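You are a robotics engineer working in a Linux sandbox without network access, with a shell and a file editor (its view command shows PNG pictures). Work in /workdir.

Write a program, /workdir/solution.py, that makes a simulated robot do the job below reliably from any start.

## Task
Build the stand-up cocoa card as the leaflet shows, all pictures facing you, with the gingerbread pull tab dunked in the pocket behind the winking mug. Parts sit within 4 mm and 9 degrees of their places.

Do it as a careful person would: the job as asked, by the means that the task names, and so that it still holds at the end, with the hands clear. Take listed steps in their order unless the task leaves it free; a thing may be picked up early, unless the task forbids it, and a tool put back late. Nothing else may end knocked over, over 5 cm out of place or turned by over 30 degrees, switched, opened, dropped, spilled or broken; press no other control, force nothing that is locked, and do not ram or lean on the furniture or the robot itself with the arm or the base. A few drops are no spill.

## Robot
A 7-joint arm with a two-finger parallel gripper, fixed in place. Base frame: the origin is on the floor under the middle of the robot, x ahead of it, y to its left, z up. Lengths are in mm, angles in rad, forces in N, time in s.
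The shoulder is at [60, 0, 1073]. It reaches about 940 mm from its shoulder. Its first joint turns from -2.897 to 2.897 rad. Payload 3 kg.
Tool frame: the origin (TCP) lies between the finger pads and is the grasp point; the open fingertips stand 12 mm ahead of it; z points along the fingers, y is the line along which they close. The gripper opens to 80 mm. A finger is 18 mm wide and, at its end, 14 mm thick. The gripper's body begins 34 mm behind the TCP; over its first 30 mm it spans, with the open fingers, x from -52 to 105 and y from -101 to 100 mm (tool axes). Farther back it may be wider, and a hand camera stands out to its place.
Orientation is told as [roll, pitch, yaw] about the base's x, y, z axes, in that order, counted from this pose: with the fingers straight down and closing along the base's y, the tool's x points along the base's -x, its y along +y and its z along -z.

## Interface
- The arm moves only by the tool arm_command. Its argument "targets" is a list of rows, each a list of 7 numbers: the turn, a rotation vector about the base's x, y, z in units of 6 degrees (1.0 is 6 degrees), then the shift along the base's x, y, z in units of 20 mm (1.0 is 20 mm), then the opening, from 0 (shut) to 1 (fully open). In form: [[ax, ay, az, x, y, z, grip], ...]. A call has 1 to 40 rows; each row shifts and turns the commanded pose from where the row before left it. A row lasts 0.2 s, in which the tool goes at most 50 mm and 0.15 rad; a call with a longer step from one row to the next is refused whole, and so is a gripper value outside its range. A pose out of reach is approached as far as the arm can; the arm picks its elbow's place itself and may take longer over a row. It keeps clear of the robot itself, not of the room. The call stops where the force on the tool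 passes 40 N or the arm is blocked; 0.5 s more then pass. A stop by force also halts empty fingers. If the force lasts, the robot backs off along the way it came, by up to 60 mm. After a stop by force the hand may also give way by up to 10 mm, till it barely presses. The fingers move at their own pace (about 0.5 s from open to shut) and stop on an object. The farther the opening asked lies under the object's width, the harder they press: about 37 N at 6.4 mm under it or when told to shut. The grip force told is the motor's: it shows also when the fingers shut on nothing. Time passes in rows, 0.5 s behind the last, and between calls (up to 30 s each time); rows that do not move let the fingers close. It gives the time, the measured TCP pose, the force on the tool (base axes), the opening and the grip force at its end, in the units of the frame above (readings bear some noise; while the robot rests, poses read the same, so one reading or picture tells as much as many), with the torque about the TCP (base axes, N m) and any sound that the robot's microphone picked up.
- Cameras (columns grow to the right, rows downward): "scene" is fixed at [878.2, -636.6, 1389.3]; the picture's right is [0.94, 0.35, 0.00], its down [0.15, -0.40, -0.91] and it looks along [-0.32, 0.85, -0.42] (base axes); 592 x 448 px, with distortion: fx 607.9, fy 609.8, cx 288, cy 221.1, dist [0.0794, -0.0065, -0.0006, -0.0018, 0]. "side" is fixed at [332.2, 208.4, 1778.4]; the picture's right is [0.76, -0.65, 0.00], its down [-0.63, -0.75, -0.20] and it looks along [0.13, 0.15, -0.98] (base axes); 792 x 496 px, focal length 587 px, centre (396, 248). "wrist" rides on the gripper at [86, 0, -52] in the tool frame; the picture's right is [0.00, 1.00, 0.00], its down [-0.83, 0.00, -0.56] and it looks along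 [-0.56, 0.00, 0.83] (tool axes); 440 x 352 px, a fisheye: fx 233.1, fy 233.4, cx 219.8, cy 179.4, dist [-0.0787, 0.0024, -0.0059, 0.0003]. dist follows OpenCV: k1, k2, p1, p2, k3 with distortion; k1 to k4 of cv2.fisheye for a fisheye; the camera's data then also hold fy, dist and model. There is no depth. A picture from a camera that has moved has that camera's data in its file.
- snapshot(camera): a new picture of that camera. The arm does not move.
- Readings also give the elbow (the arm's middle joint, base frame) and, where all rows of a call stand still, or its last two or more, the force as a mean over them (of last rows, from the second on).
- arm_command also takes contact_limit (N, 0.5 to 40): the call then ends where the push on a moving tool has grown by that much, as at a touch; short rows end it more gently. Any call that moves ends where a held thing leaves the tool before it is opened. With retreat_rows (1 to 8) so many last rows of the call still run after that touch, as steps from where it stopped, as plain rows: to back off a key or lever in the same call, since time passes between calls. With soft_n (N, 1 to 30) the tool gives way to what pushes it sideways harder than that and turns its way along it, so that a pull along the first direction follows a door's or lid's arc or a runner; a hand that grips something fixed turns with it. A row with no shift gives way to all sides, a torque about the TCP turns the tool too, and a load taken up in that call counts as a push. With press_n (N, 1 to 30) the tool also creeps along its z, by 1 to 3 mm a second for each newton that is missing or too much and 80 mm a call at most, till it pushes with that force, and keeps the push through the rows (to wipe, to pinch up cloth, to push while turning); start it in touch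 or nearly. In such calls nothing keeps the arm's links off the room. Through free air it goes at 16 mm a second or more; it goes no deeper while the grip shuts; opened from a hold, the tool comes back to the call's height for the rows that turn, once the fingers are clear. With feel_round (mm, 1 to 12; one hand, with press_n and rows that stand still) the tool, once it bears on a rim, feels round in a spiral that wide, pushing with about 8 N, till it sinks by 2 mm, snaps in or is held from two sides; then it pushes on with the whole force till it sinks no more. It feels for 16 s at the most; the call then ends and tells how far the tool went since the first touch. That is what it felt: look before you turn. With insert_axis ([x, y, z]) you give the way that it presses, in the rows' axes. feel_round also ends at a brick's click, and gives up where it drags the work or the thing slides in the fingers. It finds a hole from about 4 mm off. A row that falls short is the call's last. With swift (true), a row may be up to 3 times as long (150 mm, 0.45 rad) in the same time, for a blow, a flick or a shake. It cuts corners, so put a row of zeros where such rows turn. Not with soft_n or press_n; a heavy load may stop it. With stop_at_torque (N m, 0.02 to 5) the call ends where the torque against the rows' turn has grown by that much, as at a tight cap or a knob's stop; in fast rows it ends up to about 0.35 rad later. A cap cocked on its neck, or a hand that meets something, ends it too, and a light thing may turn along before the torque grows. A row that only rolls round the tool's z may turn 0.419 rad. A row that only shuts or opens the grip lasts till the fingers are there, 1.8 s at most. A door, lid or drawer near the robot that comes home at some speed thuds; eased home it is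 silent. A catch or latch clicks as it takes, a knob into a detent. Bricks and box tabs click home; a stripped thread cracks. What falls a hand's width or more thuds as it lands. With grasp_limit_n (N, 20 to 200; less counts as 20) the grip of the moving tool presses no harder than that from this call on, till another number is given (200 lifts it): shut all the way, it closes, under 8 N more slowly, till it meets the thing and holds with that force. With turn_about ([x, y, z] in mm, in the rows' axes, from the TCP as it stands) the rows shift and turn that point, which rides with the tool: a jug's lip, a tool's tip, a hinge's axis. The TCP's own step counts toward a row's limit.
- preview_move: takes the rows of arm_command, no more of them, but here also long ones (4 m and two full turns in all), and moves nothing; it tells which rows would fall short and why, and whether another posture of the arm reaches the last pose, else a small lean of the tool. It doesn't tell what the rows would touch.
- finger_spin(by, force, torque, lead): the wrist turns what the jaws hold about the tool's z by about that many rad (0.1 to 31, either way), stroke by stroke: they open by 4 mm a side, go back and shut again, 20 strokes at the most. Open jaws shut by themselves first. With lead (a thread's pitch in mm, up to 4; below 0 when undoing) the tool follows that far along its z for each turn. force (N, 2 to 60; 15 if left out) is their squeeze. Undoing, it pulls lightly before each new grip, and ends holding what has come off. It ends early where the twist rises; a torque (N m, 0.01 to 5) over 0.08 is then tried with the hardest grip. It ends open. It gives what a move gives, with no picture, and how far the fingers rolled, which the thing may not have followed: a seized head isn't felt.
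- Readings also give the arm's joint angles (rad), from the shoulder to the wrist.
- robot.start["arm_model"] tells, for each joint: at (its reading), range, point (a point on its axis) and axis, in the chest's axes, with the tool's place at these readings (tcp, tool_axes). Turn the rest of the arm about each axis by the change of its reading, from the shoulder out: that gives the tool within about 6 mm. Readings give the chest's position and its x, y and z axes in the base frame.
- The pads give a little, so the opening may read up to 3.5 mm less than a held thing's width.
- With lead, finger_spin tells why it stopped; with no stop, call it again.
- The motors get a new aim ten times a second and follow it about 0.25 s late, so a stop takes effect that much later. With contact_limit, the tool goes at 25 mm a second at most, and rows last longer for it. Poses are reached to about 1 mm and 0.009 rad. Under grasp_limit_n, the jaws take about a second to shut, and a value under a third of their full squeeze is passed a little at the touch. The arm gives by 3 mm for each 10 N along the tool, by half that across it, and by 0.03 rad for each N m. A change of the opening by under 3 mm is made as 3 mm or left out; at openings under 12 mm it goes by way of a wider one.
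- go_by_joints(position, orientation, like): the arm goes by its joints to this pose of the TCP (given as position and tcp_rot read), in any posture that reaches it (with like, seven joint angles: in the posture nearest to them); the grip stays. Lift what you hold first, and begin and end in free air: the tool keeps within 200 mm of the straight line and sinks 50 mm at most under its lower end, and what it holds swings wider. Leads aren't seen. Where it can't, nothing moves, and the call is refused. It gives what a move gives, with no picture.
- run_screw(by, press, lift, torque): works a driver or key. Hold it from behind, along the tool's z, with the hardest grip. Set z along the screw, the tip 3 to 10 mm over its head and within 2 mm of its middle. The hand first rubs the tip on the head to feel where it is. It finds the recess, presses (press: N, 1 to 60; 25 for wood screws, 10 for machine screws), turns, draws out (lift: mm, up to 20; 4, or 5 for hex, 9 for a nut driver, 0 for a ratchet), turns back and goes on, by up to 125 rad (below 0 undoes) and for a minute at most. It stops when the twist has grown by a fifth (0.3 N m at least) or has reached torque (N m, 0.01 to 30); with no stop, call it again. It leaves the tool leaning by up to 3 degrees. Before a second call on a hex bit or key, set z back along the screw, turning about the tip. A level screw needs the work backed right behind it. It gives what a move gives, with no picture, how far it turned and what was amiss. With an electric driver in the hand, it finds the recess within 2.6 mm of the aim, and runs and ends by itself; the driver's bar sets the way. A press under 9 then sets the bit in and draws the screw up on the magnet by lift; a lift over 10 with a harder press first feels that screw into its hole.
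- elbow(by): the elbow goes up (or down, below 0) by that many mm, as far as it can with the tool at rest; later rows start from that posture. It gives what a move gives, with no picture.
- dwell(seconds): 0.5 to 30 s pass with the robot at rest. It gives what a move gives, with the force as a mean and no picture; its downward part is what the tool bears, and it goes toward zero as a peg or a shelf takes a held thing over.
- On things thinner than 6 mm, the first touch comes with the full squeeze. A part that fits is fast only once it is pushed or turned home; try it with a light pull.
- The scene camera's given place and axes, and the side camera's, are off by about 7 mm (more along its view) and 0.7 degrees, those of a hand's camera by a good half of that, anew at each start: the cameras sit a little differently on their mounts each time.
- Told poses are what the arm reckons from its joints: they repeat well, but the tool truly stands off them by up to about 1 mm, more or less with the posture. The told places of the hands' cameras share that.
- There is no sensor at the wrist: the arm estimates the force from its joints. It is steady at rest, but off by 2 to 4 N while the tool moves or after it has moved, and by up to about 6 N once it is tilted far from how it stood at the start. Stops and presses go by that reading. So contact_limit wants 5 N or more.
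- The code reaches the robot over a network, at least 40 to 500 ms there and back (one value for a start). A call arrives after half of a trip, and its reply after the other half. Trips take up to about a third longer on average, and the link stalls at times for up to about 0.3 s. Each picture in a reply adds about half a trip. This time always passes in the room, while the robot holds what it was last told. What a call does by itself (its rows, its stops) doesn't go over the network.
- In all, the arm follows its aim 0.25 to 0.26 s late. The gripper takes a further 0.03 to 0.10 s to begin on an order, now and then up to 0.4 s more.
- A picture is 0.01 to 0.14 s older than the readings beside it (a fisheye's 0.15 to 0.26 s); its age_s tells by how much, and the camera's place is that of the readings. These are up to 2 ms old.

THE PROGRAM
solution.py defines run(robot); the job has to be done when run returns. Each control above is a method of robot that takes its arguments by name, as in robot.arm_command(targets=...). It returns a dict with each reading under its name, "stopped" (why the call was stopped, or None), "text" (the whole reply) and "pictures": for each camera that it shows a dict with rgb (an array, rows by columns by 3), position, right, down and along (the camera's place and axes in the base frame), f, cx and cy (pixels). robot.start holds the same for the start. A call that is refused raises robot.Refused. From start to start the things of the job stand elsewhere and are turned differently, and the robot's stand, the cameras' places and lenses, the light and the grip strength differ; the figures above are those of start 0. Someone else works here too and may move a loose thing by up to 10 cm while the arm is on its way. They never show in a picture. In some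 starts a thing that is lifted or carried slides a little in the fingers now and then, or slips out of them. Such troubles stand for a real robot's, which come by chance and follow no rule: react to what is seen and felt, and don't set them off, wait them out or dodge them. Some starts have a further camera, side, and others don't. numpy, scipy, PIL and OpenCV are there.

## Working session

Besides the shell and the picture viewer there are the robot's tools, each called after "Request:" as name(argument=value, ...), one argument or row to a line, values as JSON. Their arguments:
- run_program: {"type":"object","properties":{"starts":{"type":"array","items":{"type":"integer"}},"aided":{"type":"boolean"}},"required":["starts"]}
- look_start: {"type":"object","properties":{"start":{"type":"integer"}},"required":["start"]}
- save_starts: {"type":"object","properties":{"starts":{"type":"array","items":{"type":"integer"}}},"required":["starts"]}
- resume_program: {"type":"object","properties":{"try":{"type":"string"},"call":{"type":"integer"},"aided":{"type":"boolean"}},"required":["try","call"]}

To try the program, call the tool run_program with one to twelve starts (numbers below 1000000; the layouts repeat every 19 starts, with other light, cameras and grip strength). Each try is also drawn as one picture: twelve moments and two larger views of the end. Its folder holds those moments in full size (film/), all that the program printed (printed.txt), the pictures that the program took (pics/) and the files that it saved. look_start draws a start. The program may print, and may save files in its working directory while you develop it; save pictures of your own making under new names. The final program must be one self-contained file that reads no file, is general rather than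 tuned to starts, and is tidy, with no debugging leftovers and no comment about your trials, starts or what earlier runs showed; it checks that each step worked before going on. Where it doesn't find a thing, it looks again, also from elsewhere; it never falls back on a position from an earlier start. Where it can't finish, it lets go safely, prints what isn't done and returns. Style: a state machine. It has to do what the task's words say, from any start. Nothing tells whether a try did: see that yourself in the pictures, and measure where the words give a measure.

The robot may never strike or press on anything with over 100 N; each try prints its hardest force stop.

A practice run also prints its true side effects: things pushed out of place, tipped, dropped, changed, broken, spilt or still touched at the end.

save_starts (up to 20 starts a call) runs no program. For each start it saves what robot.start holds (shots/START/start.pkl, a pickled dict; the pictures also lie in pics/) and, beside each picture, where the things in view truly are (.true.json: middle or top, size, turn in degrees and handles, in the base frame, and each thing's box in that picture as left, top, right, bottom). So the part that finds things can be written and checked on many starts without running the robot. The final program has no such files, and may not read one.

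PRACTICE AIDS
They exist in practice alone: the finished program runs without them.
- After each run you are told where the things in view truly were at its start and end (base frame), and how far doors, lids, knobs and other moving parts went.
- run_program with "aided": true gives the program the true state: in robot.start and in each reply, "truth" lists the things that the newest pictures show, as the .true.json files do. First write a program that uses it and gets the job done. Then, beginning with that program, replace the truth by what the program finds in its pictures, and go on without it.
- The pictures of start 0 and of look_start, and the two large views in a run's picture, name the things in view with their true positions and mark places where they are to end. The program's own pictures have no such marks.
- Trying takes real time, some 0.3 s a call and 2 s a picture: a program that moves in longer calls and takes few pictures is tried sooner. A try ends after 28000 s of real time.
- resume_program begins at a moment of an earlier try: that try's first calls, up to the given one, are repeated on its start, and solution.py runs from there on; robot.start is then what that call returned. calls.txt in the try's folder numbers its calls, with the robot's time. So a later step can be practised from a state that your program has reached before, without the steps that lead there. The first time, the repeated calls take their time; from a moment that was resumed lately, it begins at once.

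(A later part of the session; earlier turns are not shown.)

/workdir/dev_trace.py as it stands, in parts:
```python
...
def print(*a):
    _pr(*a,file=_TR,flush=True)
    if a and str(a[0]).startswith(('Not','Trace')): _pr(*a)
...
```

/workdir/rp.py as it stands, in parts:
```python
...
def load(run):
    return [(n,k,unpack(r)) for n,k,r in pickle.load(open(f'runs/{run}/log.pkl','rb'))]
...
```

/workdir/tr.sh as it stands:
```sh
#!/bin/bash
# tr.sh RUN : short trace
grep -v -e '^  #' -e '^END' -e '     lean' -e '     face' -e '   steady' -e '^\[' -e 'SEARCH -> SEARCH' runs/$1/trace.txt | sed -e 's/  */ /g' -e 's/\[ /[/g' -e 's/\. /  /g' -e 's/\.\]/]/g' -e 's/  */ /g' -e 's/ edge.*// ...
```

Request:
run_program(
  starts=[7,8,12,14,16],
  aided=true,
)

```text
start 7: the program ran to its end; ended at 2941 s after 1487 calls; force stops 0; side effects: none; picture: runs/035_start7/film.png
truly, at the start (base frame, mm): gingerbread man cutout middle [728.0, 134.0, 764.0], turned -45.0 degrees; tree biscuit cutout middle [701.0, 254.0, 767.0], turned -45.0 degrees; gingerbread girl cutout middle [654.0, 209.0, 766.0], turned -45.0 degrees; candy cane cutout middle [808.0, 147.0, 773.0], turned -45.0 degrees; snowflake cup cutout middle [382.0, 481.0, 770.0], turned -45.0 degrees; marshmallow cup cutout middle [289.0, 573.0, 770.0], turned -45.0 degrees; candy cane cutout middle [689.0, 174.0, 773.0], turned -45.0 degrees; cream topped mug cutout middle [447.0, 529.0, 777.0], turned -45.0 degrees; dotted mug cutout middle [340.0, 636.0, 773.0], turned -45.0 degrees; winking mug cutout middle [398.0, 584.0, 773.0], turned -45.0 degrees; speech bubble cutout middle [774.0, 180.0, 784.0], turned -45.0 degrees; gingerbread pull tab middle [735.0, 216.0, 784.0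], turned -45.0 degrees; snowflake backdrop middle [468.0, 652.0, 795.0], turned -45.0 degrees; folded greeting banner middle [810.0, 272.0, 773.0], turned -45.0 degrees; green project board middle [601.0, 417.0, 755.0], turned -45.0 degrees; stepped card base middle [629.0, 445.0, 762.0], turned -45.0 degrees
truly, at the end (base frame, mm): gingerbread man cutout middle [492.0, 532.0, 765.0], turned -46.0 degrees; tree biscuit cutout middle [542.0, 482.0, 768.0], turned -46.0 degrees; gingerbread girl cutout middle [591.0, 431.0, 767.0], turned -45.0 degrees; candy cane cutout middle [492.0, 570.0, 788.0], turned -45.0 degrees; snowflake cup cutout middle [528.0, 534.0, 785.0], turned -45.0 degrees; marshmallow cup cutout middle [576.0, 486.0, 785.0], turned -45.0 degrees; candy cane cutout middle [585.0, 449.0, 764.0], turned -116.0 degrees; cream topped mug cutout middle [523.0, 578.0, 806.0], turned -46.0 degrees; dotted mug cutout middle [571.0, 530.0, 802.0], turned -45.0 degrees; winking mug cutout middle [621.0, 485.0, 802.0], turned -45.0 degrees; speech bubble cutout middle [552.0, 442.0, 757.0], turned 147.0 degrees; gingerbread pull tab middle [494.0, 427.0, 742.0], turned -44.0 degrees; snowflake backdrop middle [601.0, 538.0, 824.0], turned -45.0 degrees; folded greeting banner middle [650.0, 337.0, 744.0], turned -46.0 degrees; green project board middle [541.0, 480.0, 755.0], turned -45.0 degrees; stepped card base middle [570.0, 508.0, 762.0], turned -45.0 degrees
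Not done: the pull tab (dunking the pull tab didn't work in 6 tries).
Not done: the speech bubble (it fell where the hand has no room).
Not done: the banner (picking up the banner didn't work in 24 tries).
Not done: the gingerbread man (it wasn't seen to sit at its place).
Not done: the gingerbread girl (it wasn't seen to sit at its place).
Not done: the snowflake cup (it wasn't seen to sit at its place).
Not done: the marshmallow cup (it wasn't seen to sit at its place).
Not done: the left candy cane (it wasn't seen to sit at its place).
Not done: the right candy cane (it wasn't seen to sit at its place).

start 8: the program ran to its end; ended at 1601 s after 831 calls; force stops 6, the hardest at 50 N; side effects: none; picture: runs/035_start8/film.png
truly, at the start (base frame, mm): gingerbread man cutout middle [658.0, 64.0, 764.0], turned -45.0 degrees; tree biscuit cutout middle [630.0, 183.0, 767.0], turned -45.0 degrees; gingerbread girl cutout middle [583.0, 138.0, 766.0], turned -45.0 degrees; candy cane cutout middle [737.0, 76.0, 773.0], turned -45.0 degrees; snowflake cup cutout middle [311.0, 410.0, 770.0], turned -45.0 degrees; marshmallow cup cutout middle [219.0, 503.0, 770.0], turned -45.0 degrees; candy cane cutout middle [618.0, 103.0, 773.0], turned -45.0 degrees; cream topped mug cutout middle [376.0, 459.0, 777.0], turned -45.0 degrees; dotted mug cutout middle [270.0, 565.0, 773.0], turned -45.0 degrees; winking mug cutout middle [327.0, 513.0, 773.0], turned -45.0 degrees; speech bubble cutout middle [704.0, 110.0, 784.0], turned -45.0 degrees; gingerbread pull tab middle [665.0, 146.0, 784.0], turned -45.0 degrees; snowflake backdrop middle [397.0, 581.0, 795.0], turned -45.0 degrees; folded greeting banner middle [739.0, 202.0,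 773.0], turned -45.0 degrees; green project board middle [530.0, 346.0, 755.0], turned -45.0 degrees; stepped card base middle [559.0, 375.0, 762.0], turned -45.0 degrees
truly, at the end (base frame, mm): gingerbread man cutout middle [480.0, 397.0, 765.0], turned -45.0 degrees; tree biscuit cutout middle [529.0, 348.0, 768.0], turned -45.0 degrees; gingerbread girl cutout middle [579.0, 298.0, 767.0], turned -44.0 degrees; candy cane cutout middle [619.0, 297.0, 788.0], turned -45.0 degrees; snowflake cup cutout middle [516.0, 400.0, 785.0], turned -45.0 degrees; marshmallow cup cutout middle [564.0, 353.0, 785.0], turned -45.0 degrees; candy cane cutout middle [480.0, 436.0, 788.0], turned -45.0 degrees; cream topped mug cutout middle [510.0, 444.0, 806.0], turned -45.0 degrees; dotted mug cutout middle [558.0, 396.0, 802.0], turned -45.0 degrees; winking mug cutout middle [609.0, 351.0, 802.0], turned -45.0 degrees; speech bubble cutout middle [637.0, 316.0, 813.0], turned -45.0 degrees; gingerbread pull tab middle [613.0, 351.0, 829.0], turned -45.0 degrees; snowflake backdrop middle [588.0, 404.0, 824.0], turned -45.0 degrees; folded greeting banner middle [409.0, 223.0, 740.0], turned 158.0 degrees; green project board middle [530.0, 346.0, 755.0], turned -45.0 degrees; stepped card base middle [558.0, 374.0, 762.0], turned -45.0 degrees
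Not done: the banner (it fell and wasn't found).

start 12: the program ran to its end; ended at 2102 s after 1008 calls; force stops 2, the hardest at 60 N; side effects: none; picture: runs/035_start12/film.png
truly, at the start (base frame, mm): gingerbread man cutout middle [622.0, 99.0, 764.0], turned -45.0 degrees; tree biscuit cutout middle [595.0, 218.0, 767.0], turned -45.0 degrees; gingerbread girl cutout middle [548.0, 173.0, 766.0], turned -45.0 degrees; candy cane cutout middle [702.0, 111.0, 773.0], turned -45.0 degrees; snowflake cup cutout middle [275.0, 446.0, 770.0], turned -45.0 degrees; marshmallow cup cutout middle [183.0, 538.0, 770.0], turned -45.0 degrees; candy cane cutout middle [583.0, 138.0, 773.0], turned -45.0 degrees; cream topped mug cutout middle [340.0, 494.0, 777.0], turned -45.0 degrees; dotted mug cutout middle [234.0, 600.0, 773.0], turned -45.0 degrees; winking mug cutout middle [292.0, 549.0, 773.0], turned -45.0 degrees; speech bubble cutout middle [668.0, 145.0, 784.0], turned -45.0 degrees; gingerbread pull tab middle [629.0, 181.0, 784.0], turned -45.0 degrees; snowflake backdrop middle [362.0, 617.0, 795.0], turned -45.0 degrees; folded greeting banner middle [704.0, 237.0, 773.0], turned -45.0 degrees
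truly, at the end (base frame, mm): gingerbread man cutout middle [444.0, 435.0, 765.0], turned -45.0 degrees; tree biscuit cutout middle [493.0, 386.0, 768.0], turned -45.0 degrees; gingerbread girl cutout middle [543.0, 335.0, 767.0], turned -45.0 degrees; candy cane cutout middle [443.0, 473.0, 788.0], turned -45.0 degrees; snowflake cup cutout middle [480.0, 437.0, 785.0], turned -45.0 degrees; marshmallow cup cutout middle [528.0, 388.0, 785.0], turned -45.0 degrees; candy cane cutout middle [582.0, 334.0, 788.0], turned -45.0 degrees; cream topped mug cutout middle [474.0, 480.0, 806.0], turned -45.0 degrees; dotted mug cutout middle [522.0, 432.0, 802.0], turned -45.0 degrees; winking mug cutout middle [573.0, 388.0, 802.0], turned -45.0 degrees; speech bubble cutout middle [602.0, 352.0, 813.0], turned -45.0 degrees; gingerbread pull tab middle [577.0, 387.0, 829.0], turned -45.0 degrees; snowflake backdrop middle [553.0, 440.0, 824.0], turned -45.0 degrees; folded greeting banner middle [393.0, 253.0, 740.0], turned 135.0 degrees; green project board middle [495.0, 382.0, 755.0], turned -45.0 degrees; stepped card base middle [522.0, 410.0, 762.0], turned -45.0 degrees
Not done: the banner (it fell and wasn't found).

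start 14: the program ran to its end; ended at 2892 s after 1636 calls; force stops 0; side effects: none; picture: runs/035_start14/film.png
truly, at the start (base frame, mm): gingerbread man cutout middle [658.0, 64.0, 764.0], turned -45.0 degrees; tree biscuit cutout middle [630.0, 183.0, 767.0], turned -45.0 degrees; gingerbread girl cutout middle [583.0, 138.0, 766.0], turned -45.0 degrees; candy cane cutout middle [737.0, 76.0, 773.0], turned -45.0 degrees; snowflake cup cutout middle [311.0, 410.0, 770.0], turned -45.0 degrees; marshmallow cup cutout middle [219.0, 503.0, 770.0], turned -45.0 degrees; candy cane cutout middle [618.0, 103.0, 773.0], turned -45.0 degrees; cream topped mug cutout middle [376.0, 459.0, 777.0], turned -45.0 degrees; dotted mug cutout middle [270.0, 565.0, 773.0], turned -45.0 degrees; winking mug cutout middle [327.0, 513.0, 773.0], turned -45.0 degrees; speech bubble cutout middle [704.0, 110.0, 784.0], turned -45.0 degrees; gingerbread pull tab middle [665.0, 146.0, 784.0], turned -45.0 degrees; snowflake backdrop middle [397.0, 581.0, 795.0], turned -45.0 degrees; folded greeting banner middle [739.0, 202.0, 773.0], turned -45.0 degrees; green project board middle [530.0, 346.0, 755.0], turned -45.0 degrees; stepped card base middle [559.0, 375.0, 762.0], turned -45.0 degrees
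truly, at the end (base frame, mm): gingerbread man cutout middle [476.0, 394.0, 765.0], turned -46.0 degrees; tree biscuit cutout middle [522.0, 343.0, 768.0], turned -46.0 degrees; gingerbread girl cutout middle [573.0, 293.0, 767.0], turned -46.0 degrees; candy cane cutout middle [476.0, 433.0, 788.0], turned -46.0 degrees; snowflake cup cutout middle [512.0, 396.0, 785.0], turned -46.0 degrees; marshmallow cup cutout middle [559.0, 349.0, 785.0], turned -46.0 degrees; candy cane cutout middle [612.0, 291.0, 788.0], turned -46.0 degrees; cream topped mug cutout middle [507.0, 439.0, 806.0], turned -46.0 degrees; dotted mug cutout middle [554.0, 391.0, 802.0], turned -46.0 degrees; winking mug cutout middle [604.0, 345.0, 802.0], turned -46.0 degrees; speech bubble cutout middle [632.0, 309.0, 813.0], turned -46.0 degrees; gingerbread pull tab middle [538.0, 339.0, 766.0], turned 29.0 degrees; snowflake backdrop middle [584.0, 398.0, 824.0], turned -46.0 degrees; folded greeting banner middle [635.0, 201.0, 744.0], turned -50.0 degrees; green project board middle [524.0, 342.0, 755.0], turned -46.0 degrees; stepped card base middle [553.0, 369.0, 762.0], turned -46.0 degrees
Not done: the pull tab (picking up the pull tab didn't work in 24 tries).
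Not done: the banner (picking up the banner didn't work in 24 tries).

start 16: the program ran to its end; ended at 1633 s after 871 calls; force stops 2, the hardest at 40 N; side effects: none; picture: runs/035_start16/film.png
truly, at the start (base frame, mm): gingerbread man cutout middle [693.0, 170.0, 764.0], turned -45.0 degrees; tree biscuit cutout middle [666.0, 289.0, 767.0], turned -45.0 degrees; gingerbread girl cutout middle [619.0, 244.0, 766.0], turned -45.0 degrees; candy cane cutout middle [772.0, 182.0, 773.0], turned -45.0 degrees; snowflake cup cutout middle [346.0, 517.0, 770.0], turned -45.0 degrees; marshmallow cup cutout middle [254.0, 609.0, 770.0], turned -45.0 degrees; candy cane cutout middle [654.0, 209.0, 773.0], turned -45.0 degrees; cream topped mug cutout middle [411.0, 565.0, 777.0], turned -45.0 degrees; dotted mug cutout middle [305.0, 671.0, 773.0], turned -45.0 degrees; winking mug cutout middle [362.0, 619.0, 773.0], turned -45.0 degrees; speech bubble cutout middle [739.0, 216.0, 784.0], turned -45.0 degrees; gingerbread pull tab middle [700.0, 252.0, 784.0], turned -45.0 degrees; snowflake backdrop middle [433.0, 687.0, 795.0], turned -45.0 degrees; folded greeting banner middle [774.0, 308.0, 773.0], turned -45.0 degrees
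truly, at the end (base frame, mm): gingerbread man cutout middle [515.0, 503.0, 765.0], turned -45.0 degrees; tree biscuit cutout middle [564.0, 454.0, 768.0], turned -45.0 degrees; gingerbread girl cutout middle [614.0, 404.0, 767.0], turned -45.0 degrees; candy cane cutout middle [515.0, 542.0, 788.0], turned -45.0 degrees; snowflake cup cutout middle [551.0, 506.0, 785.0], turned -45.0 degrees; marshmallow cup cutout middle [599.0, 458.0, 785.0], turned -45.0 degrees; candy cane cutout middle [654.0, 402.0, 788.0], turned -45.0 degrees; cream topped mug cutout middle [545.0, 549.0, 806.0], turned -45.0 degrees; dotted mug cutout middle [593.0, 501.0, 802.0], turned -45.0 degrees; winking mug cutout middle [644.0, 457.0, 802.0], turned -45.0 degrees; speech bubble cutout middle [674.0, 425.0, 813.0], turned -45.0 degrees; gingerbread pull tab middle [649.0, 457.0, 829.0], turned -45.0 degrees; snowflake backdrop middle [623.0, 510.0, 824.0], turned -45.0 degrees; folded greeting banner middle [464.0, 319.0, 740.0], turned 134.0 degrees; green project board middle [565.0, 452.0, 755.0], turned -45.0 degrees; stepped card base middle [593.0, 479.0, 762.0], turned -45.0 degrees
Not done: the banner (it fell and wasn't found).
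```

```bash
cd /workdir; ./tr.sh 035_start7 | grep -v -e "push left -\?0" | awk '/TOOK banner/{exit} {print}' | head -70
```

```text
TOOK gingerbread man [0.1 0 35.2] tilt 0 4.0 0.0 w 1.2 44.3
! #52 gingerbread man CARRY -> SEARCH [30 -146 76]
FOUND #61 3.37 [89 -181 2] up [-0.01 -1 0.01] [-0.7 -1 -0.5] yaw 0 tilt 90
FOUND #69 3.40 [89 -181 1] up [-0.01 -1 -0.02] [1.8 -2 -0.4] yaw 0 tilt 90
STROKE press at [89 -169 15] by [-0 -43 -3] twist 0 yaw -90 lean 15
FOUND #87 1.88 [89 -214 -10] up [-0 -1 0.04] [-0.5 -0.6 -0.4] yaw 0 tilt 90
STROKE press at [90 -214 4] by [0 -18 0] twist 0 yaw -90 lean -15
FOUND #102 1.99 [89 -229 -10] up [0 -1 0.01] [1.9 -2 -0.5] yaw 0 tilt 90
STROKE press at [89 -217 4] by [0 -3 0] twist 0 yaw -90 lean 15
FOUND #117 1.85 [88 -231 -9] up [-0 -1 0.03] [1.8 -1.9 -0.5] yaw 0 tilt 90
! #117 gingerbread man SEARCH -> SCOOP [109 -214 100]
SCOOPED [0 0 31.9] [-0.01 -0 -1 ] w 1.2
 push left 8.2 STOP at [-0.1 0.3]
 feel left 0.5 
TOOK tree biscuit [-0.2 0 31.5] tilt 12 0.0 1.0 w 1.6 44.0
 push left 11.8 STOP at [-0.1 -0.4]
 feel left 3.6 
TOOK gingerbread girl [0.6 0 31.3] tilt 0 0.0 0.0 w 1.6 44.2
TOOK snowflake cup [-0.3 0 37.8] tilt 0 0.0 0.0 w 1.6 44.5
! #223 snowflake cup CARRY -> SEARCH [-48 -114 78]
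FOUND #232 2.86 [-77 -95 2] up [0 1 -0.01] [-0.4 -1.9 -1 ] yaw 0 tilt 90
STROKE press at [-88 -94 16] by [77 -63 0] twist 0 yaw -90 lean 24
FOUND #247 2.90 [-2 -160 2] up [-0 1 -0.01] [-0.8 -1.1 -1.1] yaw 0 tilt 90
! stopped #254  changed by
STROKE press at [-2 -160 14] by [2 2 0] twist -215 yaw 0 lean 0
FOUND #264 2.93 [1 -159 2] up [0.9 0.43 -0 ] [1 -2.2 -1 ] yaw -65 tilt 90
STROKE press at [1 -159 14] by [-1 1 0] twist -139 yaw -65 lean 0
FOUND #281 3.01 [-1 -162 2] up [0.46 -0.89 0 ] [0.6 -0.6 -1.1] yaw -153 tilt 90
STROKE press at [-1 -162 14] by [1 4 0] twist -33 yaw -153 lean 0
FOUND #299 3.01 [-1 -159 2] up [0.07 -1 0.01] [1.4 -0.4 -1.1] yaw -176 tilt 90
STROKE press at [0 -135 15] by [3 -66 -1] twist 0 yaw -90 lean 15
FOUND #317 2.11 [2 -222 -9] up [0.07 -1 0.02] [1.4 -0.2 -0.8] yaw -176 tilt 90
STROKE press at [3 -210 4] by [0 -8 0] twist 0 yaw -90 lean -15
FOUND #332 1.78 [3 -228 -9] up [0.06 -1 0.02] [-0.8 1.3 -1 ] yaw -176 tilt 90
! #332 snowflake cup SEARCH -> SCOOP [-18 -213 111]
SCOOPED [-3.8 0 38.9] [-0.06 0 -1 ] w 1.2
 push left 4.0 STOP at [0 0.2]
 feel left 3.9 
TOOK marshmallow cup [0.6 0 37.7] tilt 0 0.0 0.0 w 1.6 43.8
 push left 8.4 STOP at [-0.5 0.3]
 feel left -0.1 
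TOOK left candy cane [-0.9 0 42.6] tilt 0 0.0 0.0 w 2.4 44.0
 push left 7.3 STOP at [0.4 -0.5]
 feel left -1.2 
TOOK right candy cane [-0.4 0 43.9] tilt 0 0.0 0.0 w 1.6 43.8
 push left 8.4 STOP at [0 -0.2]
 feel left -0.2 
TOOK cream topped mug [1.9 0 48.1] tilt 0 0.0 0.0 w 2.4 44.1
 push left 9.0 STOP at [-0.3 -0.2]
 feel left 0.6 
TOOK dotted mug [0.7 0 43.7] tilt 0 0.0 0.0 w 1.6 43.6
TOOK winking mug [-2 3.1 34.9] tilt 0 0.0 0.0 w 8.0 31.1
TOOK pull tab [-1.9 0 66.9] tilt 0 0.0 0.0 w 1.6 44.0
 push left 35.6 at [0 4.7]
 push left 27.3 at [0.2 -1.6]
! #557 pull tab CHECK -> TAKE [41 13 154]
 push left 47.0 at [-2.5 -0.2]
TOOK pull tab [-1.5 0 66 ] tilt 0 0.0 0.0 w 1.2 43.5
 push left 35.7 at [1.6 4.5]
 push left 34.7 STOP at [1.3 -0.3]
! #578 pull tab DUNK -> DUNK [57 21 167]
 push left 35.2 at [-2.1 4.5]
 push left 26.7 at [-2.3 -1.5]
 push left 6.0 STOP at [-2.1 1 ]
! #606 pull tab CHECK -> TAKE [42 10 155]
 push left 46.2 at [-1.1 -0 ]
TOOK pull tab [-1.8 0 66.9] tilt 0 0.0 0.0 w 1.2 43.7
 push left 35.1 at [0.2 4 ]
 push left 26.8 at [-0.1 -2.3]
 push left 5.6 STOP at [-0.2 0.4]
```

```bash
cd /workdir && sed -n '/TOOK winking/,/#606 pull/p' runs/035_start7/trace.txt | sed 's/  */ /g' | cut -c1-110 | head -48; ./tr.sh 035_start7 | grep -v -e "push left" -e "feel left" | sed -n '/#606 pull/,/TOOK banner/p' | head -40; python3 - <<'EOF'
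import pickle,numpy as np
np.set_printoptions(precision=1,suppress=True)
kit,mount,me,looks=pickle.load(open('runs/035_start7/cal.pkl','rb'))
p=None
for l in looks:
    if p is None or np.linalg.norm(l[1][:3,3]-p)>3: p=l[1][:3,3];print(l[0],p,l[4])
EOF
```

```text
TOOK winking mug [-2. 3.1 34.9] tilt 0 0.0 0.0 w 8.0 31.1
 #506 t1026 [0.87 0.88] [55.4 18.7 95.3] HELD true-est [1. 2.9 0.4] yaw 0 tilt 2
 push left -0.0 STOP at [-0.6 -0.2]
 #512 t1038 [0.84 0.91] [ 53.5 18.4 115.9] stand true-est [ 0.1 3.1 -0.2] yaw 0 tilt 3
 lean winking mug -2.3
 #515 t1044 [0.88 0.9 ] [ 53.8 0.6 130.7] stand true-est [-1.4 1.5 -0.2] yaw 0 tilt 3
 face winking mug [0.03 0.46] 0.94
 #518 t1050 [0.81] [234.6 -83.9 105.1] stand true-est [ 0.7 1.6 -0.2] yaw 0 tilt 6
 lean pull tab -5.9
TOOK pull tab [-1.9 0. 66.9] tilt 0 0.0 0.0 w 1.6 44.0
 #530 t1070 [0.79 0.87] [ 54.3 25.2 165. ] HELD true-est [ 0.7 -0.6 -0.4] yaw 0 tilt 0
 push left 35.6 at [0. 4.7]
 push left 27.3 at [ 0.2 -1.6]
 push left -0.1 at [0.2 1.3]
 #539 t1089 [0.81 0.9 ] [ 54.7 20.4 151.1] stand true-est [1.3 2. 0.3] yaw 0 tilt 3
 lean pull tab -4.7
 #542 t1095 [0.77 0.9 ] [ 53.9 4.7 156.9] stand true-est [-0.2 -1.4 0.4] yaw 0 tilt 3
 face pull tab [-2. 6.37] 0.66
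 #545 t1101 [0.82 0.78] [ 41.9 13. 154.3] stand true-est [ 1.4 -1. 0.4] yaw 0 tilt 3
 lean pull tab -4.6
 #548 t1106 [0.8 0.89] [ 27.3 4.9 172.1] stand true-est [-0.4 -1.4 0.4] yaw 0 tilt 3
 face pull tab [-1.76 6.36] 0.69
 #551 t1112 [0.81 0.77] [ 41.5 13.2 154.9] stand true-est [ 1.2 -1. 0.4] yaw 0 tilt 3
 lean pull tab -4.6
 #554 t1118 [0.75 0.87] [ 78.2 5.5 187.3] stand true-est [-0.4 -1.2 0.4] yaw 0 tilt 3
 face pull tab [-2.63 6.13] 0.76
 #557 t1124 [0.81 0.79] [ 41.4 12.6 154.2] stand true-est [ 1.2 -0.9 0.4] yaw 0 tilt 3
 lean pull tab -4.6
! #557 pull tab CHECK -> TAKE [ 41. 13. 154.]
 #561 t1129 [0.81 0.88] [ 52. 20.6 155.6] stand true-est [ 3.3 -1. -6. ] yaw 0 tilt 3
 lean pull tab 0.3
 push left 47.0 at [-2.5 -0.2]
TOOK pull tab [-1.5 0. 66. ] tilt 0 0.0 0.0 w 1.2 43.5
 #571 t1147 [0.8 0.88] [ 53.7 26. 162.9] HELD true-est [ 3.5 -0.3 -6.1] yaw 0 tilt 0
 push left 35.7 at [1.6 4.5]
 push left 34.7 STOP at [ 1.3 -0.3]
! #578 pull tab DUNK -> DUNK [ 57. 21. 167.]
 #579 t1158 [0.8 0.89] [ 56.9 21.2 166.7] HELD true-est [ 3.2 0.3 -6.9] yaw 1 tilt 0
 push left 35.2 at [-2.1 4.5]
 push left 26.7 at [-2.3 -1.5]
 push left 6.0 STOP at [-2.1 1. ]
 #588 t1176 [0.8 0.89] [ 51.9 20.4 159.1] stand true-est [1.4 1.7 0.3] yaw 0 tilt 3
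 lean pull tab -4.7
 #591 t1182 [0.82 0.88] [ 53.9 3. 157.2] stand true-est [-0.2 -1.5 0.4] yaw 0 tilt 3
 face pull tab [-1.73 6.21] 0.62
 #594 t1188 [0.81 0.85] [ 42.6 10.4 155.1] stand true-est [ 1.1 -1. 0.4] yaw 0 tilt 3
 lean pull tab -4.7
 #597 t1194 [0.8 0.92] [ 28.5 2. 172.3] stand true-est [-0.4 -1.4 0.4] yaw 0 tilt 3
! #606 pull tab CHECK -> TAKE [42 10 155]
TOOK pull tab [-1.8 0 66.9] tilt 0 0.0 0.0 w 1.2 43.7
! #649 pull tab CHECK -> TAKE [42 12 155]
TOOK pull tab [-2.2 0 66.3] tilt 0 0.0 0.0 w 1.2 44.0
! #667 pull tab DUNK -> DUNK [57 23 166]
! #698 pull tab CHECK -> TAKE [43 13 155]
TOOK pull tab [-1.4 0 66.5] tilt 0 0.0 0.0 w 1.2 43.3
! #710 pull tab DUNK -> GIVE_UP [54 26 164]
TOOK speech bubble [0.1 0 66.4] tilt 0 0.0 0.0 w 1.6 44.1
! #732 speech bubble CARRY -> SEARCH [227 -115 107]
FOUND #741 0.78 [284 -115 42] up [0.02 -0 1 ] [-0.5 -0.2 -2.1] yaw 0 tilt 0
FOUND #749 0.84 [284 -115 42] up [0.01 0 1 ] [2.5 -1.7 -1.6] yaw 0 tilt 0
! #749 speech bubble SEARCH -> TAKE [305 -114 141]
TOOK speech bubble [-0.4 0 67.2] tilt 0 0.11657078107590298 0.0 w 1.6 43.8
! #764 speech bubble CARRY -> SEARCH [128 -115 97]
FOUND #773 1.88 [131 -115 40] up [-0 0.01 1 ] [1.9 -1.4 0.5] yaw 10 tilt 0
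! #773 speech bubble SEARCH -> TAKE [149 -115 147]
TOOK speech bubble [0.1 0 67.5] tilt 0 0.41403352038682834 0.0 w 1.6 43.3
! #812 speech bubble CHECK -> SEARCH [85 7 139]
FOUND #821 0.87 [2 -115 1] up [-0.04 -1 0 ] [94.8 131.9 71.4] yaw -180 tilt 0
FOUND #830 0.65 [2 -110 1] up [-0.01 -1 -0 ] [95.5 126.6 71.5] yaw -180 tilt 0
! #830 speech bubble SLIDE -> GIVE_UP [24 -115 139]
TOOK backdrop [-0 0 88.2] tilt 0 0.0 0.0 w 1.6 43.6
TOOK banner [-5 0 17.3] tilt 6 1.0 0.0 w 6.4 32.4
12 [630.4 446.6 740.8] None
506 [629.7 450.  741. ] winking mug
739 [632.2 447.1 741. ] speech bubble
787 [630.3 450.  741. ] speech bubble
824 [631.2 446.1 741. ] speech bubble
841 [630.1 450.  741. ] backdrop
872 [632.2 447.4 741. ] banner
1038 [630.9 450.2 741. ] banner
1045 [631.8 447.3 741. ] banner
1073 [627.2 452.  741. ] banner
1079 [625.4 455.9 741. ] banner
1085 [627.7 453.3 741. ] banner
1108 [625.3 456.  741. ] banner
1114 [627.9 453.8 741. ] banner
1136 [625.2 456.3 741. ] banner
1140 [628.1 453.7 741. ] banner
1148 [626.2 456.4 741. ] banner
1168 [627.4 453.3 741. ] banner
1174 [625.9 457.1 741. ] banner
1180 [628.2 454.5 741. ] banner
1200 [625.6 457.1 741. ] banner
1204 [627.7 454.6 741. ] banner
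1214 [625.8 457.3 741. ] banner
1254 [622.9 456.3 741. ] None
1448 [570.6 509.3 740.6] None
```

```bash
cd /workdir && python3 - <<'EOF'
import pickle,numpy as np
np.set_printoptions(precision=1,suppress=True)
L=pickle.load(open('runs/035_start7/log.pkl','rb'))
p=None
for i,(n,k,r) in enumerate(L):
    for t in r.get('truth',[]) if n=='snapshot' else []:
        if 'board' in t['name']:
            if p is None or np.linalg.norm(np.array(t['centre'])-p)>3: p=np.array(t['centre']);print(i,r.get('t'),p,t['yaw'])
EOF
./tr.sh 035_start7 | sed -n '/TOOK banner/,$p' | cut -c1-100 | head -24
```

```text
1 None [601. 417. 755.] -45.0
1073 None [563. 461. 755.] -45.0
1230 None [543. 481. 755.] -45.0
TOOK banner [-5 0 17.3] tilt 6 1.0 0.0 w 6.4 32.4
! #865 banner CARRY -> SEARCH [244 -84 75]
FOUND #874 2.08 [253 -19 4] up [-0 -0.99 0.1 ] [-1.5 2.9 -0.9] yaw 0 tilt 90
FOUND #882 2.24 [254 -18 3] up [-0 -1 0.01] [0.2 0.7 -0 ] yaw 0 tilt 90
STROKE press at [301 -18 20] by [-79 -44 1] twist 0 yaw -90 lean 15
FOUND #899 2.45 [236 -19 3] up [0.01 -1 0.02] [0.8 0.7 -0.2] yaw 1 tilt 90
FOUND #908 2.33 [236 -19 3] up [0.01 -1 -0.02] [-1.7 2.1 -0.3] yaw 1 tilt 90
STROKE press at [278 -16 20] by [-74 -43 2] twist 0 yaw -90 lean 15
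FOUND #926 2.53 [221 -22 4] up [0.02 -1 -0.06] [-0.1 0 -0.5] yaw 1 tilt 90
FOUND #937 2.61 [219 -22 4] up [0.02 -0.99 -0.1 ] [-0.6 1.7 -0.8] yaw 1 tilt 90
STROKE press at [267 -19 20] by [-45 -28 1] twist 0 yaw -90 lean 15
FOUND #954 3.01 [201 -24 5] up [-0.03 0.98 0.17] [1.5 -2.3 -1.5] yaw 2 tilt 90
STROKE press at [244 -20 18] by [-22 -39 2] twist 0 yaw -90 lean 0
FOUND #974 2.69 [180 -61 5] up [-0.06 0.99 0.1 ] [0.9 -2.5 -1.6] yaw 3 tilt 90
STROKE press at [229 -56 22] by [-74 0 3] twist 0 yaw -90 lean 15
FOUND #998 2.59 [180 -62 4] up [-0.04 1 0.08] [0.1 -2.7 -1.5] yaw 2 tilt 90
FOUND #1009 2.60 [178 -62 5] up [-0.04 1 0.07] [-1.2 -0.9 -1.6] yaw 2 tilt 90
STROKE press at [227 -57 22] by [-86 0 5] twist 0 yaw -90 lean 15
FOUND #1038 2.57 [180 -62 4] up [-0.01 1 0.03] [0.7 -3.1 -0.9] yaw 0 tilt 90
FOUND #1049 2.54 [178 -62 4] up [-0.01 1 0.05] [-0.9 -1.1 -1.2] yaw 0 tilt 90
STROKE press at [203 -58 23] by [-143 0 3] twist 0 yaw -90 lean 15
FOUND #1079 1.56 [131 -62 7] up [-0 0.92 0.39] [2.2 -1.7 -3.6] yaw 0 tilt 90
FOUND #1087 1.77 [131 -62 7] up [-0.01 0.97 0.25] [-1.4 -0.3 -3.9] yaw 0 tilt 90
STROKE press at [170 -61 24] by [-95 0 2] twist 0 yaw -90 lean 24
```

```bash
cd /workdir && wc -l src/*.py && cat src/a_head.py src/b_kit.py src/c_geom.py
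```

```text
   18 src/a_head.py
  205 src/b_kit.py
  128 src/c_geom.py
  297 src/d_view.py
  129 src/e_parts.py
  177 src/e_stray.py
   55 src/f_arm.py
  284 src/g_plan.py
  666 src/h_job.py
 1959 total
"""Builds the stand-up cocoa card as its leaflet shows.

Places are told in the kit's frame, in mm: the origin lies on the green board under the middle
of the stepped base, u runs to the right as one faces the card, v runs away, z up. Poses are
4 x 4 matrices. Where the kit stands, and where each part stands in it, is found in pictures.
"""
import itertools
from collections import Counter
from dataclasses import dataclass
from enum import Enum, auto

import cv2
import numpy as np
from scipy.ndimage import gaussian_filter, gaussian_filter1d
from scipy.optimize import linear_sum_assignment, linprog
from scipy.spatial import cKDTree
from scipy.spatial.transform import Rotation

# --------------------------------------------------------------------------------------------
# The kit's make. Blocks are (u from, u to, v from, v to, z from, z to).
# --------------------------------------------------------------------------------------------

BOARD = (-389.2, 389.2, -194.5, 114.5, -11, 0)
APRON = (-430, 430, -238, 155, -11, -11)    # the table round the board
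TIERS = [(-114.5, 114.5, -51.2, -24.5, 0, 14), (-114.5, 114.5, -24.5, 2.4, 0, 28),
         (-114.5, 114.5, 2.4, 51.2, 0, 42)]
BRACKETS = [(u - 14, u + 14, v - 14, v + 14, 0, 7) for u in (-113, 113) for v in (-49, 49)]
CARD_RACKS = [(-375, -155, -161.2, -138.8, 0, 13), (-375, -155, -81.2, -58.8, 0, 13),
              (155, 375, -96.2, -73.8, 0, 13), (155, 375, -161.2, -138.8, 0, 13)]
BACKDROP_RACK = (-375, -145, 23.8, 46.2, 0, 13)
BANNER_STAND = (200, 300, -5, 15, 0, 5.4)
BANNER_BLADE = (200, 300, 4, 6, 0, 40)
FIXTURES = np.array(TIERS + BRACKETS + CARD_RACKS + [BACKDROP_RACK, BANNER_STAND, BANNER_BLADE])
LANES = (-178, -114)        # the v of the free lanes before and between the card racks
CLEARING = (0.0, -158.0)    # the middle of the free board before the base

# The base's slots: the middle (u, v, z) and half of the length.
SLOTS = [(-72, -38, 14, 6.1), (-4, -38, 14, 6.2), (68, -38, 14, 7.2),
         (-97, -11, 28, 6.3), (-48, -11, 28, 9), (20, -11, 28, 9), (100, -11, 28, 6.3),
         (-80, 16, 42, 12), (-12, 16, 42, 12), (56, 16, 42, 12), (97, 16, 42, 6.2),
         (-70, 43, 42, 15), (70, 43, 42, 15)]

# The shares of red and of green in each printed colour.
COLOURS = {"red": (0.68, 0.16), "pink": (0.54, 0.24), "brown": (0.51, 0.31), "green": (0.38, 0.47),
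           "blue": (0.15, 0.39), "pale": (0.38, 0.34), "dull": (0.44, 0.30)}


@dataclass(eq=False)
class Part:
    """A flat part. Its own frame has its origin at the middle of the shoulder it stands on."""
    name: str
    place: tuple                # where the leaflet puts the shoulder
    outline: list               # (u, z) corners
    spots: list                 # (colour, u, z) of the print, to tell the part by
    shoulder: float             # half of the width just above the shoulder
    sunk: float = 9.5           # how deep it goes into, or over, what holds it
    pivot: float = -4.7         # the height about which it rocks there
    most_lean: float = 5.0      # the most that it may be leaned there without jamming
    host: str = None            # the part that holds it, if the base doesn't
    faces: tuple = (-1, 1)      # v of its front and back where it is gripped
    pocket: list = None         # the outline of a pocket on its back
    foot: np.ndarray = None     # where the shoulder is now
    lean: float = 0.0           # degrees, top towards the viewer
    loose: np.ndarray = None    # its pose, if it was found out of its seat
    portrait: object = None     # the view that it was found in
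    face: tuple = None          # its print as that view shows it, and where it does

    def pose_at(self, foot, lean):
        pivot = np.array([0, 0, self.pivot])
        return pose(foot + pivot, turn("x", lean)) @ pose(-pivot)

    def stance(self, lean):
        """Its pose where it stands, rocked to a lean."""
        if self.loose is None:
            return self.pose_at(self.foot, lean)
        hinge, axis = apply(self.loose, (0, 0, self.lowest)), np.cross(self.loose[:3, 1], UP)
        swing = Rotation.from_rotvec(unit(axis) * np.radians(lean - self.lean)).as_matrix()
        return pose(hinge, swing) @ pose(-hinge) @ self.loose

    def stand(self, foot, lean=0.0):
        self.foot, self.lean, self.loose = np.array(foot, float), lean, None

    def lie(self, where):
        self.foot, self.lean, self.loose = where[:3, 3], np.degrees(np.arcsin(where[2, 1])), where

    @property
    def pose(self):
        return self.stance(self.lean)

    @property
    def bounds(self):
        return np.min(self.outline, axis=0), np.max(self.outline, axis=0)

    @property
    def height(self):
        return self.bounds[1][1]

    @property
    def thickness(self):
        return self.faces[1] - self.faces[0]

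    @property
    def sheet(self):
        """The v of its printed sheet."""
        return self.faces[0] + 1

    @property
    def lowest(self):
        """The z of its lowest edge."""
        return 0.0 if self.rides else -9.5

    @property
    def long(self):
        return self.shoulder > 20

    @property
    def rides(self):
        """Whether it sits over what holds it rather than in it."""
        return self.pivot > 0

    @property
    def tab(self):
        """Half of the width of what it has below its shoulder."""
        halves = [half for *place, half in SLOTS if tuple(place) == self.place]
        return 0.0 if self.long else (halves + [self.shoulder])[0]

    @property
    def middle(self):
        low, high = self.bounds
        return np.array([(low[0] + high[0]) / 2, 0, (self.lowest + high[1]) / 2])

    @property
    def handle(self):
        """The middle of its top edge."""
        points = self.spread(2)
        return np.array([points[points[:, 2] > self.height - 12, 0].mean(), np.mean(self.faces), self.height])

    def covers(self, spots, outline=None):
        """Which of these (u, z) lie on the part, or within an outline on it."""
        low, high = self.bounds
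        mask = np.zeros(np.ceil((high - low) * 2 + 3).astype(int)[::-1], np.uint8)
        cv2.fillPoly(mask, [np.round(((outline or self.outline) - low) * 2 + 1).astype(np.int32)], 1)
        cell = np.clip(np.round((spots - low) * 2 + 1), 0, np.array(mask.shape[::-1]) - 1)
        return mask[cell[..., 1].astype(int), cell[..., 0].astype(int)] > 0

    def rim(self):
        """Points along the outline, in the part's frame."""
        corners = np.insert(np.array(self.outline, float), 1, 0, axis=1)
        return np.vstack([np.linspace(a, b, int(np.linalg.norm(b - a) / 2) + 1, endpoint=False)
                          for a, b in zip(corners, np.roll(corners, -1, axis=0))])

    def apart(self, one, other):
        """How far, at the most, a point of the part moves from one pose to the other."""
        return np.linalg.norm(apply(one, self.rim()) - apply(other, self.rim()), axis=1).max()

    def spread(self, spacing):
        """Points evenly over its sheet, with the tab, in its own frame."""
        low, high = self.bounds
        points = mesh(np.arange(low[0] + spacing / 2, high[0], spacing), [self.sheet],
                      np.arange(self.lowest + spacing / 2, high[1], spacing)).reshape(-1, 3)
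        return points[np.where(points[:, 2] < 0, np.abs(points[:, 0]) < self.tab, self.covers(points[:, ::2]))]

    def points(self):
        """Points all over the part, in its own frame."""
        points = np.vstack([self.rim(), self.spread(8) * (1, 0, 1)])
        return np.vstack([points + (0, v, 0) for v in {self.sheet, self.faces[1] - 1}])

    def block(self, where):
        """A block round the part at a pose."""
        points = apply(where, self.points())
        return grown(np.column_stack([points.min(axis=0), points.max(axis=0)]), 1)[0]


def leaflet_parts():
    """The parts, in the order of the leaflet's steps."""
    def mirrored(right):
        return right + [(-u, z) for u, z in reversed(right)]

    figure = [(9, 0), (6, 12), (10, 15), (10, 19), (6, 21), (6.5, 26)]
    cane = [(9, 0), (9, 4), (4, 5), (4, 40), (1, 46), (-5, 48), (-11, 46), (-14, 39), (-10, 33),
            (-4, 33), (-4, 5), (-9, 4), (-9, 0)]
    cane_spots = [("pale", -6, 2), ("pale", 6, 2), ("dull", 0, 20), ("pink", -7, 42)]
    mug = [(-19, 35), (-26, 31), (-26, 21), (-24, 16), (-18, 13), (-17, 4), (-14, 0), (14, 0), (19, 5)]
    return [
        Part("gingerbread man", (-72, -38, 14), mirrored(figure + [(3, 30)]),
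             [("brown", -3, 9), ("brown", 3, 9), ("brown", -1, 25), ("brown", 2, 25)], 9),
        Part("tree biscuit", (-4, -38, 14),
             [(9, 0), (9, 4), (15, 10), (6, 26), (-2, 35), (-8, 26), (-12.5, 5), (-9, 4), (-9, 0)],
             [("green", 0, 9), ("green", -1, 15), ("green", -1, 20), ("brown", 9, 10)], 9),
        Part("gingerbread girl", (68, -38, 14), mirrored(figure + [(5, 32)]),
             [("brown", -3, 9), ("brown", 3, 9), ("pink", -1, 28.5), ("pink", 4, 28)], 9.8),
        Part("snowflake cup", (-48, -11, 28),
             [(11, 0), (11, 5), (19, 9), (21, 18), (15, 34), (8, 39), (-6, 41), (-17, 40), (-22, 35),
              (-20, 12), (-11, 2), (-11, 0)],
             [("red", -15, 20), ("red", 5, 18), ("red", 2, 9), ("brown", -10, 31)], 12),
        Part("marshmallow cup", (20, -11, 28),
             [(11, 0), (11, 5), (20, 9), (22, 18), (17, 34), (9, 39), (-6, 41), (-19, 40), (-24, 35),
              (-21, 12), (-11, 2), (-11, 0)],
             [("green", -14, 17), ("green", 6, 17), ("green", -3, 7), ("red", -4, 17)], 12),
        Part("left candy cane", (-97, -11, 28), cane, cane_spots, 9),
        Part("right candy cane", (100, -11, 28), cane, cane_spots, 9),
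        Part("cream topped mug", (-80, 16, 42),
             mug + [(19, 43), (4, 47), (-2, 56), (-8, 47), (-20, 41)],
             [("green", -8, 8), ("green", 8, 12), ("red", 6, 23), ("pale", -1, 42)], 15),
        Part("dotted mug", (-12, 16, 42), mug + [(19, 42), (10, 46), (-8, 47), (-18, 43)],
             [("blue", -6, 17), ("blue", 5, 17), ("blue", 0, 7), ("brown", 0, 36)], 15),
        Part("winking mug", (56, 16, 42), mug + [(20, 43), (10, 47), (-8, 48), (-19, 44)],
             [("red", -10, 10), ("red", 10, 10), ("red", 12, 28), ("brown", 0, 39)], 15,
             most_lean=2.0, faces=(-1, 7.2), pocket=mirrored([(14, 6), (14, 38)])),
        Part("pull tab", (56, 19.5, 57.5), mirrored([(8.5, 0), (8.5, 70)]),
             [("red", 0, 7), ("red", 0, 20), ("brown", 0, 41), ("brown", 0, 49)], 8.5,
             sunk=32, host="winking mug"),
        Part("speech bubble", (97, 16, 42),
             mirrored([(9, 0), (9, 4), (3, 5), (3, 46), (12, 47), (15, 52), (15, 66), (10, 70)]),
             [("pale", 0, 14), ("pale", 0, 30), ("pale", -10, 62), ("pale", 10, 62)], 9),
        Part("backdrop", (0, 43, 42), mirrored([(114.3, 0), (114.3, 91.5)]),
             [("red", u, 12) for u in (-100, -50, 0, 50, 100)], 114.3),
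        Part("banner", (-52, 43.4, 115.5), mirrored([(55, 0), (55, 20)]),
             [("dull", u, 3) for u in (-48, -24, 0, 24, 48)], 55,
             sunk=18, pivot=12, most_lean=6.0, host="backdrop", faces=(-3.5, 3.5)),
    ]


# --------------------------------------------------------------------------------------------
# Geometry
# --------------------------------------------------------------------------------------------

invert = np.linalg.inv
UP = np.array([0, 0, 1.0])
FINGERTIP = 11.3    # how far the fingertips stand ahead of the tool's origin
FINGERTIPS = np.array([(x, y, FINGERTIP) for x in (-9, 9) for y in (-14, 14)])  # their corners, shut


def unit(vector):
    return np.asarray(vector) / (np.linalg.norm(vector) + 1e-9)


def pose(position=(0, 0, 0), rotation=np.eye(3)):
    matrix = np.eye(4)
    matrix[:3, :3], matrix[:3, 3] = rotation, position
    return matrix


def turn(axis, degrees):
    return Rotation.from_euler(axis, degrees, degrees=True).as_matrix()


def nudge(change):
    """The pose of a small shift (mm) and turn (mrad)."""
    return pose(change[:3], Rotation.from_rotvec(np.asarray(change[3:]) / 1000).as_matrix())


def apply(matrix, points):
    return np.asarray(points) @ matrix[:3, :3].T + matrix[:3, 3]


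def shifted(matrix, by):
    return pose(by) @ matrix


def blend(start, end, share):
    swing = Rotation.from_matrix(end[:3, :3] @ start[:3, :3].T).as_rotvec()
    return pose(start[:3, 3] + share * (end - start)[:3, 3],
                Rotation.from_rotvec(share * swing).as_matrix() @ start[:3, :3])


def mesh(*axes):
    return np.stack(np.meshgrid(*axes, indexing="ij"), axis=-1).astype(float)


def hand_pose(position, tilt=0.0, lean=0.0, yaw=0.0):
    """Fingers down and closing along v, the camera on the right (at yaw -90, in front).

    Tilt swings the hand to the left of its fingertips, lean swings it towards the viewer.
    """
    return pose(position, turn("zyx", [yaw, -tilt, lean]) @ np.diag([1.0, -1.0, -1.0]))


def hand_yaw(tool):
    """The hand's yaw, counted so that the middle of the wrist's range is at -90."""
    return (np.degrees(np.arctan2(tool[1, 0], tool[0, 0])) + 270) % 360 - 270


def touching(point, rotation):
    """The tool's pose that puts the lowest edge of the shut fingertips at a point."""
    corners = FINGERTIPS @ rotation.T
    return pose(point - corners[corners[:, 2] < corners[:, 2].min() + 1].mean(axis=0), rotation)


def hand_blocks(opening):
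    """Blocks round the fingers, the body and the camera's housing, in the tool's frame."""
    half = opening / 2
    fingers = []
    for x, inner, outer, back, front in ((9, 0, 14, -7, 12), (10, 0, 20, -14, -7),
                                         (11, 8, 26, -34, -14)):
        fingers += [(-x, x, half + inner, half + outer, back, front),
                    (-x, x, -half - outer, -half - inner, back, front)]
    body = [(-32, 32, -101, 101, -100, -34), (-52, 0, -40, 40, -130, -34)]
    return np.array(fingers + body + [(30, 108, -25, 25, -100, -34)], float)


def grown(blocks, by):
    return np.reshape(blocks, (-1, 6)) + np.tile([-by, by], 3)


def hidden(points, eye, blocks):
    """Which points have one of the blocks between them and the eye."""
    way = eye - points
    way[np.abs(way) < 1e-9] = 1e-9
    near = (blocks[None, :, 0::2] - points[:, None]) / way[:, None]
    far = (blocks[None, :, 1::2] - points[:, None]) / way[:, None]
    enters, leaves = np.minimum(near, far).max(axis=2), np.maximum(near, far).min(axis=2)
    return ((enters < leaves) & (leaves > 0.002) & (enters < 1)).any(axis=1)


def gap(points, blocks):
    """The least distance from the points to the blocks; below zero where one lies inside."""
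    if not len(points):
        return np.inf
    beyond = np.maximum(blocks[None, :, 0::2] - points[:, None],
                        points[:, None] - blocks[None, :, 1::2])
    return (np.linalg.norm(np.maximum(beyond, 0), axis=2)
            + np.minimum(beyond.max(axis=2), 0)).min()


def relief():
    """The height of the table, the board and its fixtures at each mm, from (-500, -500) on."""
    heights = np.full((1001, 1001), float(BOARD[4]))
    for left, right, front, back, _, top in np.vstack([BOARD, FIXTURES]) + (500, 500, 500, 500, 0, 0):
        cells = heights[round(left):round(right) + 1, round(front):round(back) + 1]
        np.maximum(cells, top, out=cells)
    return heights


RELIEF = relief()


def ground(points):
    """The height of what lies under the points."""
    cells = np.clip(np.round(np.asarray(points)[..., :2]).astype(int) + 500, 0, 1000)
    return RELIEF[cells[..., 0], cells[..., 1]]


def summit(values, index):
    """The index of a peak, refined by the parabola through its neighbours (along the last axis)."""
    index = np.clip(index, 1, values.shape[-1] - 2)
    before, at, after = (np.take_along_axis(values, np.asarray(index + k)[..., None], -1)[..., 0]
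                         for k in (-1, 0, 1))
    return index + np.clip((before - after) / (2 * np.minimum(before - 2 * at + after, -1e-9)), -1, 1)
```

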